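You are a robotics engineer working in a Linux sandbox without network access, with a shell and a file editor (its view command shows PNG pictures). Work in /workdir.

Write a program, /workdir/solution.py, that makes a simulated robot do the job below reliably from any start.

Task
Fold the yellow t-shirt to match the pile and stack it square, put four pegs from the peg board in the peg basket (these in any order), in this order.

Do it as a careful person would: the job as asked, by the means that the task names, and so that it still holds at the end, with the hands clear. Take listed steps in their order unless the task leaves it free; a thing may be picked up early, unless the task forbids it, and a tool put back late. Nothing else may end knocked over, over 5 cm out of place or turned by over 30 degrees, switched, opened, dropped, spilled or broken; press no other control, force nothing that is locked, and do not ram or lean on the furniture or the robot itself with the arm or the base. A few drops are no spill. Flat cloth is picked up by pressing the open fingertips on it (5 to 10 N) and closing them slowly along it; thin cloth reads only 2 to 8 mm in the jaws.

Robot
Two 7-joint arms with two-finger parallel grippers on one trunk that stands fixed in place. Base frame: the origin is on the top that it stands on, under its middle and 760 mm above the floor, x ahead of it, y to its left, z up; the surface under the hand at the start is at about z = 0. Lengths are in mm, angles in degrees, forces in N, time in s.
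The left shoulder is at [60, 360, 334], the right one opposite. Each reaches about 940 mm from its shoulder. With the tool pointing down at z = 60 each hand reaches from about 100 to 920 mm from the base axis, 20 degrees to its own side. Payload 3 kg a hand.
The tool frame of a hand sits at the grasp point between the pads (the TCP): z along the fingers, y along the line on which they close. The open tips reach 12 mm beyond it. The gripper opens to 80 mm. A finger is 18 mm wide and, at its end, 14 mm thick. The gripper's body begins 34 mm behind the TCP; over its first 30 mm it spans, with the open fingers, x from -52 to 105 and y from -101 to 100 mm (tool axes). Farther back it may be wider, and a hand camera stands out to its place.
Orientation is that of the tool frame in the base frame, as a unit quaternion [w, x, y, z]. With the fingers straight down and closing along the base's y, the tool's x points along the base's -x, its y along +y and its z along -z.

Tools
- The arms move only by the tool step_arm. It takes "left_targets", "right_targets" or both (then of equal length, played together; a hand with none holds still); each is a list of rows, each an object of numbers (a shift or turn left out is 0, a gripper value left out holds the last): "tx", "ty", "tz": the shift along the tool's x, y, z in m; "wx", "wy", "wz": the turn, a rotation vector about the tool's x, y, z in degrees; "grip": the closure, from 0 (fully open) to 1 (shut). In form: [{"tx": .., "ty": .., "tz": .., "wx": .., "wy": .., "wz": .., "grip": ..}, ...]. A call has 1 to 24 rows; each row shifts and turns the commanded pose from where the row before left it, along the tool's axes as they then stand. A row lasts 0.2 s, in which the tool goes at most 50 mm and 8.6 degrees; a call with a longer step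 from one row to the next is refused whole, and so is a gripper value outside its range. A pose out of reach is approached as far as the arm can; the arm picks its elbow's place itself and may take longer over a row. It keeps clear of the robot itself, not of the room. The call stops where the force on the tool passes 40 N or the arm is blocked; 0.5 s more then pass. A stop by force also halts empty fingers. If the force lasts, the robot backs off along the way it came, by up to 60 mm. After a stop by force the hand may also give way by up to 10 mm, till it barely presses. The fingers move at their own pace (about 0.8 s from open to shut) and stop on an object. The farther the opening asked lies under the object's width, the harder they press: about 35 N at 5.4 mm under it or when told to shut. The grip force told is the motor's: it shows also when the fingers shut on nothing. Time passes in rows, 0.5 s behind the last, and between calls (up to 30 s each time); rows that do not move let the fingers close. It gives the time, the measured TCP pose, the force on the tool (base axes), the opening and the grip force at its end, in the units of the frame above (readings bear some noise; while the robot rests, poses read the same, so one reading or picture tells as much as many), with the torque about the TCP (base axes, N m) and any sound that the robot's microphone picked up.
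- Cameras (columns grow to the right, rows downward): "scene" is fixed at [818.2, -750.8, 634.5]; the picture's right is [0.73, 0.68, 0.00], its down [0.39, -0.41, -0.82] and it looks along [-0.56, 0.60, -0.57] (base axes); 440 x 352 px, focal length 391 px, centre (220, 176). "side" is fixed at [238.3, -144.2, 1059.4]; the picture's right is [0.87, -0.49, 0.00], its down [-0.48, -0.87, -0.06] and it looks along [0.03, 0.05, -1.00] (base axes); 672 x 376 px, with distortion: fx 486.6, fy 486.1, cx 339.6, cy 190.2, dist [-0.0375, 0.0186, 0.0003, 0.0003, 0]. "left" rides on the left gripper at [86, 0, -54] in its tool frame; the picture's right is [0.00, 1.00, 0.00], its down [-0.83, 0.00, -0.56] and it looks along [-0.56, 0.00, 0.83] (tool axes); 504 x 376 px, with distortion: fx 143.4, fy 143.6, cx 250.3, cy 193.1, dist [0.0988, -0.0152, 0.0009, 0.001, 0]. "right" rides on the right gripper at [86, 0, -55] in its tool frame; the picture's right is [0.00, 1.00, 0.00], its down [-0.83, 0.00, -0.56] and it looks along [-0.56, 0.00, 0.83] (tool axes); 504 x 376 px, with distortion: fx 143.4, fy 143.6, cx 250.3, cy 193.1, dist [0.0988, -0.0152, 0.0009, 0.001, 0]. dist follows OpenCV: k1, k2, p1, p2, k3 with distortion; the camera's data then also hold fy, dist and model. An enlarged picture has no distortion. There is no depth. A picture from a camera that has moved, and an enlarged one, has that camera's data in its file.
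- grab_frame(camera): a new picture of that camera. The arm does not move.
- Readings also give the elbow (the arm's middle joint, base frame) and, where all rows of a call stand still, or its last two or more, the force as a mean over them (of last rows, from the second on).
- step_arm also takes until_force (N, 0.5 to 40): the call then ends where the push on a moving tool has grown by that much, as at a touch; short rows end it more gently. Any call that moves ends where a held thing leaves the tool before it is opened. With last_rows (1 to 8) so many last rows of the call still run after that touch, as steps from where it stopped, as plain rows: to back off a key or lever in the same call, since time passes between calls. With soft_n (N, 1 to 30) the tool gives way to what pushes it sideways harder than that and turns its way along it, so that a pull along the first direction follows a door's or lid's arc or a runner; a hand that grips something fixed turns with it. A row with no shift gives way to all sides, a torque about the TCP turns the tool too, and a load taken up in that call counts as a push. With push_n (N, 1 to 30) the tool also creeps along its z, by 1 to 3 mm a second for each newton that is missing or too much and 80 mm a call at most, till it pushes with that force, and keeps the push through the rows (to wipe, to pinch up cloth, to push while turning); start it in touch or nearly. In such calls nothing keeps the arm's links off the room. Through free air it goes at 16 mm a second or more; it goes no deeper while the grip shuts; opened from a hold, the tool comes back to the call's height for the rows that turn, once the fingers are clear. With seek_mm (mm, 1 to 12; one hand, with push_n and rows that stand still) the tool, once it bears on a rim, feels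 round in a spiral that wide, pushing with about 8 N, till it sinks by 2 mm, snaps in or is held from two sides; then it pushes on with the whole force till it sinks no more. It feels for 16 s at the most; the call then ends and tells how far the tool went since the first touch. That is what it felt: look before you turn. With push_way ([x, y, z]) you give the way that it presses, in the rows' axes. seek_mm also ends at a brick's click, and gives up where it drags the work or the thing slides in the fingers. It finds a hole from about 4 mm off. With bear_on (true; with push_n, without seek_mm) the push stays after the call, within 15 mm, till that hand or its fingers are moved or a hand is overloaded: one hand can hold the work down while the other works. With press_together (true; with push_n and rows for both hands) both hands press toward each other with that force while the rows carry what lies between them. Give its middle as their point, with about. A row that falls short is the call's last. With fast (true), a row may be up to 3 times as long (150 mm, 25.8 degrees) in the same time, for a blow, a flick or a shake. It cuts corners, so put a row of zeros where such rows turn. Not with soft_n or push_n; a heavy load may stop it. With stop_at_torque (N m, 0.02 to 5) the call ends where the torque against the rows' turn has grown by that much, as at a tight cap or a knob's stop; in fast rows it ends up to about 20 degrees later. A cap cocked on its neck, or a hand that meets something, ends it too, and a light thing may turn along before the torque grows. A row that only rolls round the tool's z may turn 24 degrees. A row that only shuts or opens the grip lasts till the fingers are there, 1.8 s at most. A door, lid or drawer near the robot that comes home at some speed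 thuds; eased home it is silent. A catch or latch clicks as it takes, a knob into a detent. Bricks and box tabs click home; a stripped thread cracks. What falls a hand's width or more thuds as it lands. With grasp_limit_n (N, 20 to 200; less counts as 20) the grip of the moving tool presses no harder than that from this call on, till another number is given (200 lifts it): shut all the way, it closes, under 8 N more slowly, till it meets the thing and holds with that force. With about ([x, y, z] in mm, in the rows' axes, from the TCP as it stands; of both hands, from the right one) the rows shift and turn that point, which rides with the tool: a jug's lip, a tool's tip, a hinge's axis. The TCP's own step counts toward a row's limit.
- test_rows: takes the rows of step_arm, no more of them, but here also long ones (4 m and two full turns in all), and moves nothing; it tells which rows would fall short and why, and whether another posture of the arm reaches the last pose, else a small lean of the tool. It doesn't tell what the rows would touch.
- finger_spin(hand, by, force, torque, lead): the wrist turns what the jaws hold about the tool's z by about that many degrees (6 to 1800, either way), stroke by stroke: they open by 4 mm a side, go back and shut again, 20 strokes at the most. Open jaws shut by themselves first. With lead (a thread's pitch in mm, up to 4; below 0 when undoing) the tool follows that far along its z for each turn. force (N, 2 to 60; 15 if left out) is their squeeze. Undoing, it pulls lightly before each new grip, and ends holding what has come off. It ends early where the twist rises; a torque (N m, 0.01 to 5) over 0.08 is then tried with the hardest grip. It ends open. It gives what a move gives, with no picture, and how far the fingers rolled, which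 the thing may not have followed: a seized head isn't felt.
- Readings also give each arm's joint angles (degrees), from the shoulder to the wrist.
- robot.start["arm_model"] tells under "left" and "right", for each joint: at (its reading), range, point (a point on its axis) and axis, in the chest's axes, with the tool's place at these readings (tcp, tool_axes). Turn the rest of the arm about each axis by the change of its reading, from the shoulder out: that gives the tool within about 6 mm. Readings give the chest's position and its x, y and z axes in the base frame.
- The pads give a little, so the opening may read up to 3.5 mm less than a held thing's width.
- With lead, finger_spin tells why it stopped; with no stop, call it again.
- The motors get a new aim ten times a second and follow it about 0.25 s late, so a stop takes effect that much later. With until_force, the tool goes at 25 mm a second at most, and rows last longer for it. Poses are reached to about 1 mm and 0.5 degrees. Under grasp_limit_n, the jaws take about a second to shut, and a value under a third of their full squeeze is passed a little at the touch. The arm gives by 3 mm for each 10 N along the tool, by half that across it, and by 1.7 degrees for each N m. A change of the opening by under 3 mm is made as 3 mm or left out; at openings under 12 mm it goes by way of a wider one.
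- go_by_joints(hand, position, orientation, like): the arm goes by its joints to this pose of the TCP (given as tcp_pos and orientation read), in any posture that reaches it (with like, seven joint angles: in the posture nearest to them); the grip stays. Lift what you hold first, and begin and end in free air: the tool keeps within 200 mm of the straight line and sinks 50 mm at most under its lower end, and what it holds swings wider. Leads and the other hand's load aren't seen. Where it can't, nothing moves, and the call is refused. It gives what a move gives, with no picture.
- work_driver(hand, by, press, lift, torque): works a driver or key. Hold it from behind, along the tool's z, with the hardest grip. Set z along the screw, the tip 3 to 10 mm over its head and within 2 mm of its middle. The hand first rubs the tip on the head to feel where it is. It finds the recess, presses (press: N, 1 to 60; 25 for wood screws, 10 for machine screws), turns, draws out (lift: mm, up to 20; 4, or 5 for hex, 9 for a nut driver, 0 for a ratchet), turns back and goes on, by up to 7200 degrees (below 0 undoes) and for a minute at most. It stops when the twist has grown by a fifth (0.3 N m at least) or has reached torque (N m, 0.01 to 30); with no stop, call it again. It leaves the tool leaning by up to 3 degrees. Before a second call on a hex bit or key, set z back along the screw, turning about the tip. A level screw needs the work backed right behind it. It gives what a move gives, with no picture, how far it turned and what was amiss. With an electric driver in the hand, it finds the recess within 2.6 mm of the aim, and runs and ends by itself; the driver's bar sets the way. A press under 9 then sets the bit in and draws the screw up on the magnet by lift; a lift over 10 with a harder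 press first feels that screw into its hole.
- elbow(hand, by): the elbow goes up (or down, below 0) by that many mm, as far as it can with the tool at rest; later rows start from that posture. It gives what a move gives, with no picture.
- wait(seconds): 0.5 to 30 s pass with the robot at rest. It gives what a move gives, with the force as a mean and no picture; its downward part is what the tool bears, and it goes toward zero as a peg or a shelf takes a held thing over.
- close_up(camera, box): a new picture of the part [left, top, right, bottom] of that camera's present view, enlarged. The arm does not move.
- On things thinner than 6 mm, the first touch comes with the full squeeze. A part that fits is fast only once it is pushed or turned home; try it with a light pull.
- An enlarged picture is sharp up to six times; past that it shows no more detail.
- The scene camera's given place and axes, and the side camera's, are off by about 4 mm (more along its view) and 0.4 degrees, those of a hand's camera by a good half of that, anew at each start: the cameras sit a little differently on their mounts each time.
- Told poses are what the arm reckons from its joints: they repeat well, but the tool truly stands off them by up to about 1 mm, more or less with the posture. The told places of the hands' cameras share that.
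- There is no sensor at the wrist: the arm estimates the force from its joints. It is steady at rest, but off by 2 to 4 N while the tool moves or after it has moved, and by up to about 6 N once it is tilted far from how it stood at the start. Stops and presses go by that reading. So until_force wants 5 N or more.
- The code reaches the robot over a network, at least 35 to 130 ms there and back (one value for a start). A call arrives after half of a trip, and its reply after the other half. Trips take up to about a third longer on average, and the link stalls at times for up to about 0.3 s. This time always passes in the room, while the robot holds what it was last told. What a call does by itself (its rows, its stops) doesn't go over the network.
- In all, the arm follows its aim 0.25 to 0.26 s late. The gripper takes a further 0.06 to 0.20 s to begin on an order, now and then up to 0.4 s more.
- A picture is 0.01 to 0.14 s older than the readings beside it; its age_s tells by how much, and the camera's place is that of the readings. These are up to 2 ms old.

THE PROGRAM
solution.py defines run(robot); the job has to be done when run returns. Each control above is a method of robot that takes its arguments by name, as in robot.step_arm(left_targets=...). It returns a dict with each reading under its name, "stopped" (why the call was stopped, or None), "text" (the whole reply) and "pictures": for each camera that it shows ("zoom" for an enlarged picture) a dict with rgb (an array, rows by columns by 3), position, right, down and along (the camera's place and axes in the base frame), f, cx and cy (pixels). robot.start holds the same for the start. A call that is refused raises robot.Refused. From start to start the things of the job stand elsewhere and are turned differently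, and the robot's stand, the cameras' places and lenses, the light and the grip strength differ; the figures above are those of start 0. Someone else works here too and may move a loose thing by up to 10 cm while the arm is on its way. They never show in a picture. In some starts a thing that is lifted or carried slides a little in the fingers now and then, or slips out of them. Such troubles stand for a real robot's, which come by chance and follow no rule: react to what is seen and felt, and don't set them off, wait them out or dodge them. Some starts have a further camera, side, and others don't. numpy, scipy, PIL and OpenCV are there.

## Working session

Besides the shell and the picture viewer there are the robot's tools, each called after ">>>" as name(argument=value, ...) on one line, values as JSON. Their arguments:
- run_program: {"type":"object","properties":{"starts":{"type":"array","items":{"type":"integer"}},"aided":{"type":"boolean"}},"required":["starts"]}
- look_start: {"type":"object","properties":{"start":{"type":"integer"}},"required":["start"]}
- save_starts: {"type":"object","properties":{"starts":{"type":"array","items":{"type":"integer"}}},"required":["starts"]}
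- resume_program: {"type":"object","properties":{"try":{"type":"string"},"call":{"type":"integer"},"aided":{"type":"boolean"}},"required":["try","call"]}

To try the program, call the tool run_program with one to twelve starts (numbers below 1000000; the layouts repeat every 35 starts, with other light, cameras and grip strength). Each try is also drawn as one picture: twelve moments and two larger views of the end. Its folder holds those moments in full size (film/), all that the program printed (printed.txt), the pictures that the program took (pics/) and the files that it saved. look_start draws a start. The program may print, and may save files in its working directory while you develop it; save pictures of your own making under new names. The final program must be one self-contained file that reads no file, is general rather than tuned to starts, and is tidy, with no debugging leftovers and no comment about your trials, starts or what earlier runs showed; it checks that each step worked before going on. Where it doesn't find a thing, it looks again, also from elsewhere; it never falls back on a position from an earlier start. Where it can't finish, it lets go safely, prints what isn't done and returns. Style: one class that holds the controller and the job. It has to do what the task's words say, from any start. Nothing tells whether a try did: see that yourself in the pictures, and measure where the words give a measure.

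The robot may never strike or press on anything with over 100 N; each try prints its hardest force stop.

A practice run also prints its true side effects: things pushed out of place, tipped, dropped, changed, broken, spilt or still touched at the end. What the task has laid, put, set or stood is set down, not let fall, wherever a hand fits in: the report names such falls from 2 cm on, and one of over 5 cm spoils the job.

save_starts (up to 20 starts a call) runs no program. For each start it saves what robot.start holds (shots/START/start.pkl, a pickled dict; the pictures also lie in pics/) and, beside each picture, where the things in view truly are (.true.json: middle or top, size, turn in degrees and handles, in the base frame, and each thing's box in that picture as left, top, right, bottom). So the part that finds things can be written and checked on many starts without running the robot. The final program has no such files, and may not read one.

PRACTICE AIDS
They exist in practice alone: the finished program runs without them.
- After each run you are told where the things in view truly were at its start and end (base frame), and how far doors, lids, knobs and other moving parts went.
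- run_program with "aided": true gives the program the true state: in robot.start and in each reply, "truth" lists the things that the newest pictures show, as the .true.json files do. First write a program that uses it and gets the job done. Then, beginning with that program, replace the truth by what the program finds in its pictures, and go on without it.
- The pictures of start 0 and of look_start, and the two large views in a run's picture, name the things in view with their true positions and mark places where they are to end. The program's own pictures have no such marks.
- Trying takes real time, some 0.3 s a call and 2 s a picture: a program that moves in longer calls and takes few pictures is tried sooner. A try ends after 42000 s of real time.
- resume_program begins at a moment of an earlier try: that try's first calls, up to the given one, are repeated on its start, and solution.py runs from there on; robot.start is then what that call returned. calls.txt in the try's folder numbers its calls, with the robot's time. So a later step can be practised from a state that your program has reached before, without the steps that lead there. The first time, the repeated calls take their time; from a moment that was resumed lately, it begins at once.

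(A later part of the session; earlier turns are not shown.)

```bash
cd /workdir; for s in 10 5; do echo "=== $s"; grep -B8 -E 'TROUBLE something' runs/018_start$s/log.txt | grep -v -E '^    (pair|look|lay at|keep)' | cut -c1-175; done; for r in 017 018; do for d in runs/${r}_start*; do grep -E "^    (pair|keep [0-9]*_(hem|flip|spread))" $d/log.txt | python3 -c "
import sys,re
last=[];pk=''
for l in sys.stdin:
    if l.startswith('    pair'): last.append(l); continue
    k=l.split()[1]
    if pk.endswith('hem') and last:
        b=min(last,key=lambda x:float(re.search('unlike ([0-9.]+)',x)[1]))
        if 'misfit' in b: print('$d'[5:],k,re.sub(r\"'hem': \[.*?\], |[{}']\",'',b[b.index('{'):]).strip())
    last=[];pk=k
"; done; done
```

```text
=== 10
[2700|173.8] pinch 11 L 187 -93 140 (0 -1 0) F -0 -0 2 w30.0 g0 j9/43 R 482 -176 140 (0 -0 0) F -1 0 0 w30.0 g0 j8/19
[2702|174.8] pinch 2 L 187 -93 72 (0 -1 -0) F -0 -2 2 w30.0 g0 j21/33 R 482 -177 72 (-0 0 0) F 1 -2 1 w30.0 g0 j19/15
[2707|176.2] feel {'until_force': 5} 11 L 186 -94 58 (1 -0 -36) F -0 -1 0 w30.0 g0 j23/30 R 482 -177 60 (-0 0 -38) F 0 -0 2 w30.0 g0 j20/15
       stopped in row 5 (right hand): the force on the tool changed by as much as was asked; the commanded pose now lies on the row's line, as far along as the tool got []
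[2709|177.0] feel 1 L 186 -94 62 (-0 0 -0) F -1 0 -0 w30.0 g0 j23/31 R 482 -177 62 (1 0 1) F 0 -0 1 w30.0 g0 j20/15
[2715|178.1] feel {'until_force': 5} 8 L 186 -94 59 (0 -0 -37) F -0 -2 -0 w30.0 g0 j23/31 R 482 -177 60 (-0 0 -38) F 1 -0 2 w30.0 g0 j20/15
       stopped in row 2 (right hand): the force on the tool changed by as much as was asked; the commanded pose now lies on the row's line, as far along as the tool got []
[2716|178.8] feel 1 L 186 -94 60 (0 0 0) F -0 -2 -1 w30.0 g0 j23/31 R 482 -176 61 (-0 -0 0) F 0 -1 0 w30.0 g0 j20/15
    TROUBLE something is in the way of a hand fold_side>pinch
--
[2728|185.8] pinch 11 L 188 -94 140 (1 0 -0) F -0 1 1 w30.0 g0 j11/50 R 470 -176 140 (0 -1 -0) F 1 -0 1 w30.0 g0 j4/24
[2730|186.9] pinch 2 L 189 -94 73 (-0 1 -1) F -2 -2 -1 w30.0 g0 j22/37 R 471 -178 72 (-0 1 0) F 1 2 0 w30.0 g0 j16/18
[2736|188.3] feel {'until_force': 5} 11 L 190 -94 61 (-1 0 -39) F 0 -1 1 w30.0 g0 j24/34 R 471 -177 62 (-1 -0 -40) F 2 1 1 w30.0 g0 j18/16
       stopped in row 4 (right hand): the force on the tool changed by as much as was asked; the commanded pose now lies on the row's line, as far along as the tool got []
[2737|189.1] feel 1 L 190 -94 64 (0 0 -0) F -1 -1 -1 w30.0 g0 j24/35 R 471 -177 64 (0 0 1) F 2 1 1 w30.0 g0 j17/17
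[2743|190.2] feel {'until_force': 5} 9 L 190 -94 60 (-1 0 -38) F 1 -1 -0 w30.0 g0 j24/34 R 471 -177 62 (-1 0 -40) F 1 -0 2 w30.0 g0 j18/16
       stopped in row 3 (right hand): the force on the tool changed by as much as was asked; the commanded pose now lies on the row's line, as far along as the tool got []
[2745|190.9] feel 1 L 190 -94 61 (0 0 -0) F 1 -1 -1 w30.0 g0 j24/34 R 471 -177 63 (-0 0 0) F 2 -0 1 w30.0 g0 j17/17
    TROUBLE something is in the way of a hand fold_side>pinch
=== 5
[5920|454.5] pinch 10 L 181 -147 140 (-0 1 0) F 1 1 1 w30.5 g0 j13/6 R 451 -263 140 (0 -1 0) F -0 0 0 w29.8 g0 j-3/42
[5923|456.3] pinch 2 L 181 -146 73 (-1 0 -1) F 1 1 -0 w30.5 g0 j22/6 R 451 -266 72 (0 2 0) F 1 2 -0 w29.8 g0 j13/32
[5926|457.7] feel {'until_force': 5} 11 L 181 -146 63 (-0 1 -41) F 0 0 0 w30.5 g0 j24/6 R 452 -266 63 (-1 2 -41) F -0 -0 0 w29.5 g0 j14/29
       stopped in row 4 (right hand): the force on the tool changed by as much as was asked; the commanded pose now lies on the row's line, as far along as the tool got []
[5927|458.4] feel 1 L 181 -146 66 (-0 -0 0) F 1 -0 0 w30.5 g0 j23/6 R 451 -266 66 (1 -1 0) F -1 -0 -0 w29.8 g0 j14/30
[5929|459.6] feel {'until_force': 5} 9 L 182 -146 63 (-1 0 -41) F 2 0 -0 w30.5 g0 j24/6 R 451 -266 63 (-0 2 -41) F -1 0 2 w29.8 g0 j14/29
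       stopped in row 3 (right hand): the force on the tool changed by as much as was asked; the commanded pose now lies on the row's line, as far along as the tool got []
[5930|460.4] feel 1 L 182 -146 63 (0 -0 1) F 2 0 -1 w30.5 g0 j24/6 R 451 -266 64 (0 -0 0) F 1 1 2 w29.8 g0 j14/29
    TROUBLE something is in the way of a hand fold_side>pinch
--
[5944|468.0] pinch 10 L 182 -146 140 (1 -1 0) F 1 0 1 w30.5 g0 j14/17 R 447 -262 140 (0 -0 -0) F 0 1 -1 w29.8 g0 j-3/40
[5946|469.2] pinch 2 L 183 -148 72 (0 0 -0) F 2 0 1 w30.5 g0 j23/14 R 447 -262 71 (-0 0 1) F 0 -0 1 w29.8 g0 j12/31
[5948|470.5] feel {'until_force': 5} 11 L 183 -148 63 (-0 0 -41) F 1 0 -1 w30.5 g0 j25/14 R 447 -262 63 (0 -0 -41) F 1 1 0 w29.5 g0 j14/28
       stopped in row 4 (right hand): the force on the tool changed by as much as was asked; the commanded pose now lies on the row's line, as far along as the tool got []
[5949|471.3] feel 1 L 183 -148 67 (-0 0 -0) F 2 1 -0 w30.5 g0 j24/14 R 447 -262 66 (-0 0 -0) F -1 1 0 w29.8 g0 j13/29
[5951|472.4] feel {'until_force': 5} 9 L 183 -148 63 (-0 0 -41) F 2 0 0 w30.5 g0 j25/14 R 447 -262 63 (0 -0 -41) F -0 1 1 w29.5 g0 j14/28
       stopped in row 2 (right hand): the force on the tool changed by as much as was asked; the commanded pose now lies on the row's line, as far along as the tool got []
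[5952|473.2] feel 1 L 184 -148 64 (-0 0 0) F 2 0 0 w30.5 g0 j24/14 R 447 -262 64 (-0 0 0) F -1 0 0 w29.8 g0 j14/28
    TROUBLE something is in the way of a hand fold_side>pinch
017_start1 04_flip way: -7.3, length: 429.6, width: 320.0, skew: 2, misfit: 3.9
017_start12 05_flip way: -8.7, length: 415.7, width: 316.0, skew: 8, misfit: 4.4
017_start18 07_flip way: -8.2, length: 430.2, width: 324.0, skew: 6, misfit: 4.0
017_start18 25_flip way: -10.6, length: 432.6, width: 320.0, skew: -8, misfit: 4.1
017_start19 04_hem way: -10.1, length: 416.5, width: 310.0, skew: 2, misfit: 1.83
017_start19 06_flip way: -11.4, length: 429.2, width: 316.0, skew: 4, misfit: 1.05
017_start21 11_hem way: 1.48, length: 432.5, width: 324.0, skew: 4, misfit: 2.9
017_start26 05_flip way: -9.0, length: 423.0, width: 320.0, skew: 6, misfit: 3.4
017_start28 05_flip way: -11.5, length: 432.7, width: 320.0, skew: 2, misfit: 2.5
017_start3 04_flip way: -10.3, length: 425.5, width: 324.0, skew: 10, misfit: 3.4
017_start34 04_flip way: -2.5, length: 428.7, width: 324.0, skew: 8, misfit: 3.7
017_start7 05_flip way: -7.7, length: 418.9, width: 313.0, skew: 8, misfit: 2.5
017_start9 07_hem way: 0.75, length: 422.7, width: 316.0, skew: -2, misfit: 0.92
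017_start9 09_flip way: 2.8, length: 428.7, width: 314.0, skew: 4, misfit: 1.47
018_start0 05_flip way: -3.7, length: 421.0, width: 316.0, skew: 8, misfit: 1.86
018_start1 04_flip way: -9.0, length: 422.3, width: 320.0, skew: 4, misfit: 3.6
018_start10 07_hem way: -7.4, length: 431.4, width: 320.0, skew: 4, misfit: 4.8
018_start10 08_flip way: -9.4, length: 423.6, width: 316.0, skew: -12, misfit: 5.0
018_start11 05_spread way: -104.0, length: 410.3, width: 304.0, skew: -24, misfit: 4.1
018_start11 08_hem way: -8.4, length: 424.9, width: 324.0, skew: -2, misfit: 3.1
018_start11 10_flip way: -10.7, length: 407.0, width: 324.0, skew: 4, misfit: 2.1
018_start2 04_hem way: 172.7, length: 322.5, width: 264.0, skew: -44, misfit: 4.7
018_start2 05_hem way: -7.9, length: 434.4, width: 316.0, skew: 4, misfit: 1.71
018_start2 06_flip way: -7.8, length: 431.3, width: 318.0, skew: 8, misfit: 1.58
018_start2 19_hem way: -110.1, length: 408.8, width: 280.0, skew: -12, misfit: 1.97
018_start2 20_spread way: -110.1, length: 408.1, width: 280.0, skew: -14, misfit: 1.99
018_start2 25_flip way: -11.6, length: 422.3, width: 320.0, skew: -14, misfit: 3.7
018_start21 04_hem way: -3.2, length: 400.8, width: 286.0, skew: -4, misfit: 5.0
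018_start21 05_flip way: -0.6, length: 411.5, width: 310.0, skew: -2, misfit: 5.1
018_start21 12_hem way: 7.0, length: 422.4, width: 252.0, skew: 26, misfit: 4.3
018_start21 13_hem way: 7.6, length: 416.7, width: 252.0, skew: 28, misfit: 4.1
018_start21 14_hem way: 5.8, length: 419.0, width: 254.0, skew: 28, misfit: 4.0
018_start21 15_spread way: 5.1, length: 417.7, width: 254.0, skew: 26, misfit: 4.0
018_start21 17_hem way: 4.3, length: 407.5, width: 296.0, skew: 12, misfit: 4.0
018_start21 18_flip way: 6.3, length: 409.6, width: 308.0, skew: 2, misfit: 3.6
018_start4 07_hem way: -3.3, length: 399.1, width: 314.0, skew: -6, misfit: 1.83
018_start4 08_hem way: -2.5, length: 398.1, width: 314.0, skew: -10, misfit: 3.2
018_start4 09_flip way: -2.2, length: 397.3, width: 314.0, skew: 2, misfit: 3.1
018_start4 35_hem way: -6.9, length: 417.5, width: 320.0, skew: -46, misfit: 4.2
018_start4 37_flip way: 5.4, length: 427.4, width: 315.0, skew: 8, misfit: 2.1
018_start5 07_flip way: -18.3, length: 416.1, width: 308.0, skew: -16, misfit: 4.5
018_start5 25_flip way: -8.9, length: 412.5, width: 316.0, skew: 0, misfit: 2.5
018_start6 04_hem way: -10.0, length: 401.3, width: 310.0, skew: 12, misfit: 3.6
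018_start6 05_hem way: -9.9, length: 397.2, width: 302.0, skew: -2, misfit: 3.3
018_start6 06_flip way: -10.0, length: 397.6, width: 304.0, skew: -6, misfit: 2.9
018_start6 22_hem way: -166.2, length: 429.0, width: 289.0, skew: 2, misfit: 4.5
018_start6 24_flip way: -5.5, length: 426.1, width: 320.0, skew: 14, misfit: 3.5
018_start7 04_hem way: -5.9, length: 419.1, width: 270.0, skew: 6, misfit: 2.2
018_start7 06_flip way: -5.9, length: 414.0, width: 286.0, skew: 0, misfit: 3.2
018_start7 25_hem way: -10.8, length: 414.0, width: 316.0, skew: 2, misfit: 2.5
018_start7 26_flip way: -9.2, length: 418.7, width: 317.0, skew: -6, misfit: 1.66
018_start8 05_flip way: -9.3, length: 430.7, width: 316.0, skew: 4, misfit: 1.75
018_start9 05_hem way: -7.3, length: 375.8, width: 310.0, skew: -10, misfit: 4.7
018_start9 06_hem way: -10.1, length: 388.7, width: 308.0, skew: -8, misfit: 4.8
018_start9 07_flip way: -4.5, length: 392.8, width: 310.0, skew: 12, misfit: 5.1
018_start9 25_spread way: 77.7, length: 351.6, width: 196.0, skew: 16, misfit: 6.5
018_start9 29_flip way: 0.86, length: 425.5, width: 312.0, skew: 8, misfit: 1.77
```

```bash
cd /workdir; python3 - <<'E'
import cv2,numpy as np
L=[('018_start8','04_hem','05_flip'),('017_start28','04_hem','05_flip'),('018_start2','04_hem','05_hem'),('018_start4','36_hem','37_flip'),('017_start19','05_hem','06_flip'),('018_start10','06_hem','07_hem')]
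cols=[np.vstack([cv2.imread(f'runs/{r}/{k}.jpg')[20:300,30:290] for k in (a,b)]) for r,a,b in L]
cv2.imwrite('tmp/o.jpg',np.hstack(cols))
E
grep -A9 'keep 04_hem' runs/018_start8/log.txt | cut -c1-190;  grep -A10 'keep 06_hem' runs/018_start10/log.txt | cut -c1-190
```

```text
    keep 04_hem [[552.0, 67.0, 8.0], [243.0, 66.0, 16.0], [175.0, -111.0, 8.0], [594.0, -106.0, 10.0]] [365.0, -100.0, 2.0] 0.58 54.0
    lay at 214.0 0 -10
[1269| 60.3] pinch 11 L 247 55 140 (3 -1 -0) F -0 1 1 w30.4 g0 j-15/57 R 541 55 139 (-0 0 1) F -2 0 0 w29.7 g0 j30/-18
[1298| 63.2] pinch 4 L 250 54 22 (0 0 0) F -0 -0 2 w30.4 g0 j21/24 R 539 56 22 (1 -1 0) F -1 2 -1 w29.7 g0 j44/-15
[1423| 69.6] pinch {'push_n': 7} 5 L 249 55 15 (0 -0 6) F 0 1 8 w3.1 g36 j23/22 R 541 57 15 (-1 -0 7) F -1 2 6 w3.1 g8 j45/-14
[1506| 73.5] hoist 11 L 594 81 484 (-0 -0 1) F -1 -0 1 w2.9 g36 j9/29 R 544 -209 480 (-0 3 5) F -2 2 -2 w3.1 g8 j-12/-37
[1596| 78.2] lay_by_hem 20 L 240 145 25 (-0 0 1) F -0 -1 2 w2.9 g36 j13/16 R 190 -146 24 (-2 1 2) F 0 1 -1 w3.1 g7 j10/-15
[1617| 79.3] put_down 1 L 240 145 25 (-0 0 -0) F -1 -0 2 w29.7 g0 j13/16 R 190 -146 24 (-0 0 0) F 0 0 -1 w29.9 g0 j10/-15
[1640| 82.7] clear 8 L 339 -54 559 (1 -0 1) F -2 0 2 w39.8 g0 j1/53 R 399 -400 340 (1 0 -0) F -2 1 -2 w40.0 g0 j-52/-42
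    pair [166.0, -144.0] [212.0, 148.0] unlike 0.16 26.2 {'hem': [181.8, 7.6], 'way': -9.3, 'length': 430.7, 'width': 316.0, 'skew': 4, 'misfit': 1.75}
    keep 06_hem [[295.0, -124.0, 2.0], [296.0, 175.0, 15.0], [587.0, 242.0, 3.0], [613.0, -202.0, 17.0]] [499.0, 23.0, 6.0] 0.69 35.0
    lay at 214.0 45 -10
[1926|106.6] pinch 5 L 332 168 139 (2 -0 1) F -0 -0 1 w30.5 g0 j-11/8 R 305 -110 138 (0 1 2) F 1 -1 1 w30.2 g0 j-8/-11
[1935|108.0] pinch 4 L 310 167 22 (-1 0 0) F -0 -1 2 w30.5 g0 j15/0 R 305 -109 22 (-0 0 0) F 1 0 1 w30.2 g0 j17/-11
[2044|114.3] pinch {'push_n': 7} 5 L 310 168 16 (0 -1 6) F -0 -2 7 w4.2 g10 j16/-2 R 306 -110 15 (-1 1 7) F 1 0 8 w4.5 g9 j18/-11
[2098|117.4] hoist 9 L 596 118 480 (-3 2 5) F -1 -1 0 w4.0 g10 j5/19 R 546 -150 481 (-2 -4 4) F 2 0 -1 w4.5 g9 j-5/-11
[2111|118.4] stretch {'until_force': 5} 2 L 597 127 480 (0 1 -0) F -1 -3 1 w4.0 g9 j5/18 R 545 -160 481 (0 0 -0) F 2 1 -0 w4.5 g10 j-7/-11
[2184|123.0] lay_by_hem 20 L 240 191 25 (-1 -2 1) F 1 -1 2 w4.0 g9 j10/20 R 189 -97 26 (0 -1 -0) F 1 1 0 w4.5 g9 j12/0
[2202|124.1] put_down 1 L 241 191 24 (-1 -0 0) F -0 0 1 w30.0 g0 j10/20 R 188 -98 26 (0 0 0) F 1 1 -0 w30.5 g0 j12/0
[2214|126.5] clear 8 L 340 21 561 (0 -2 -1) F -1 0 -0 w40.0 g0 j-14/38 R 402 -400 340 (-2 -0 0) F 2 0 1 w40.5 g0 j-42/-27
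    pair [168.0, -108.0] [218.0, 200.0] unlike 0.08 21.1 {'hem': [185.9, 52.3], 'way': -7.4, 'length': 431.4, 'width': 320.0, 'skew': 4, 'misfit': 4.8}
```

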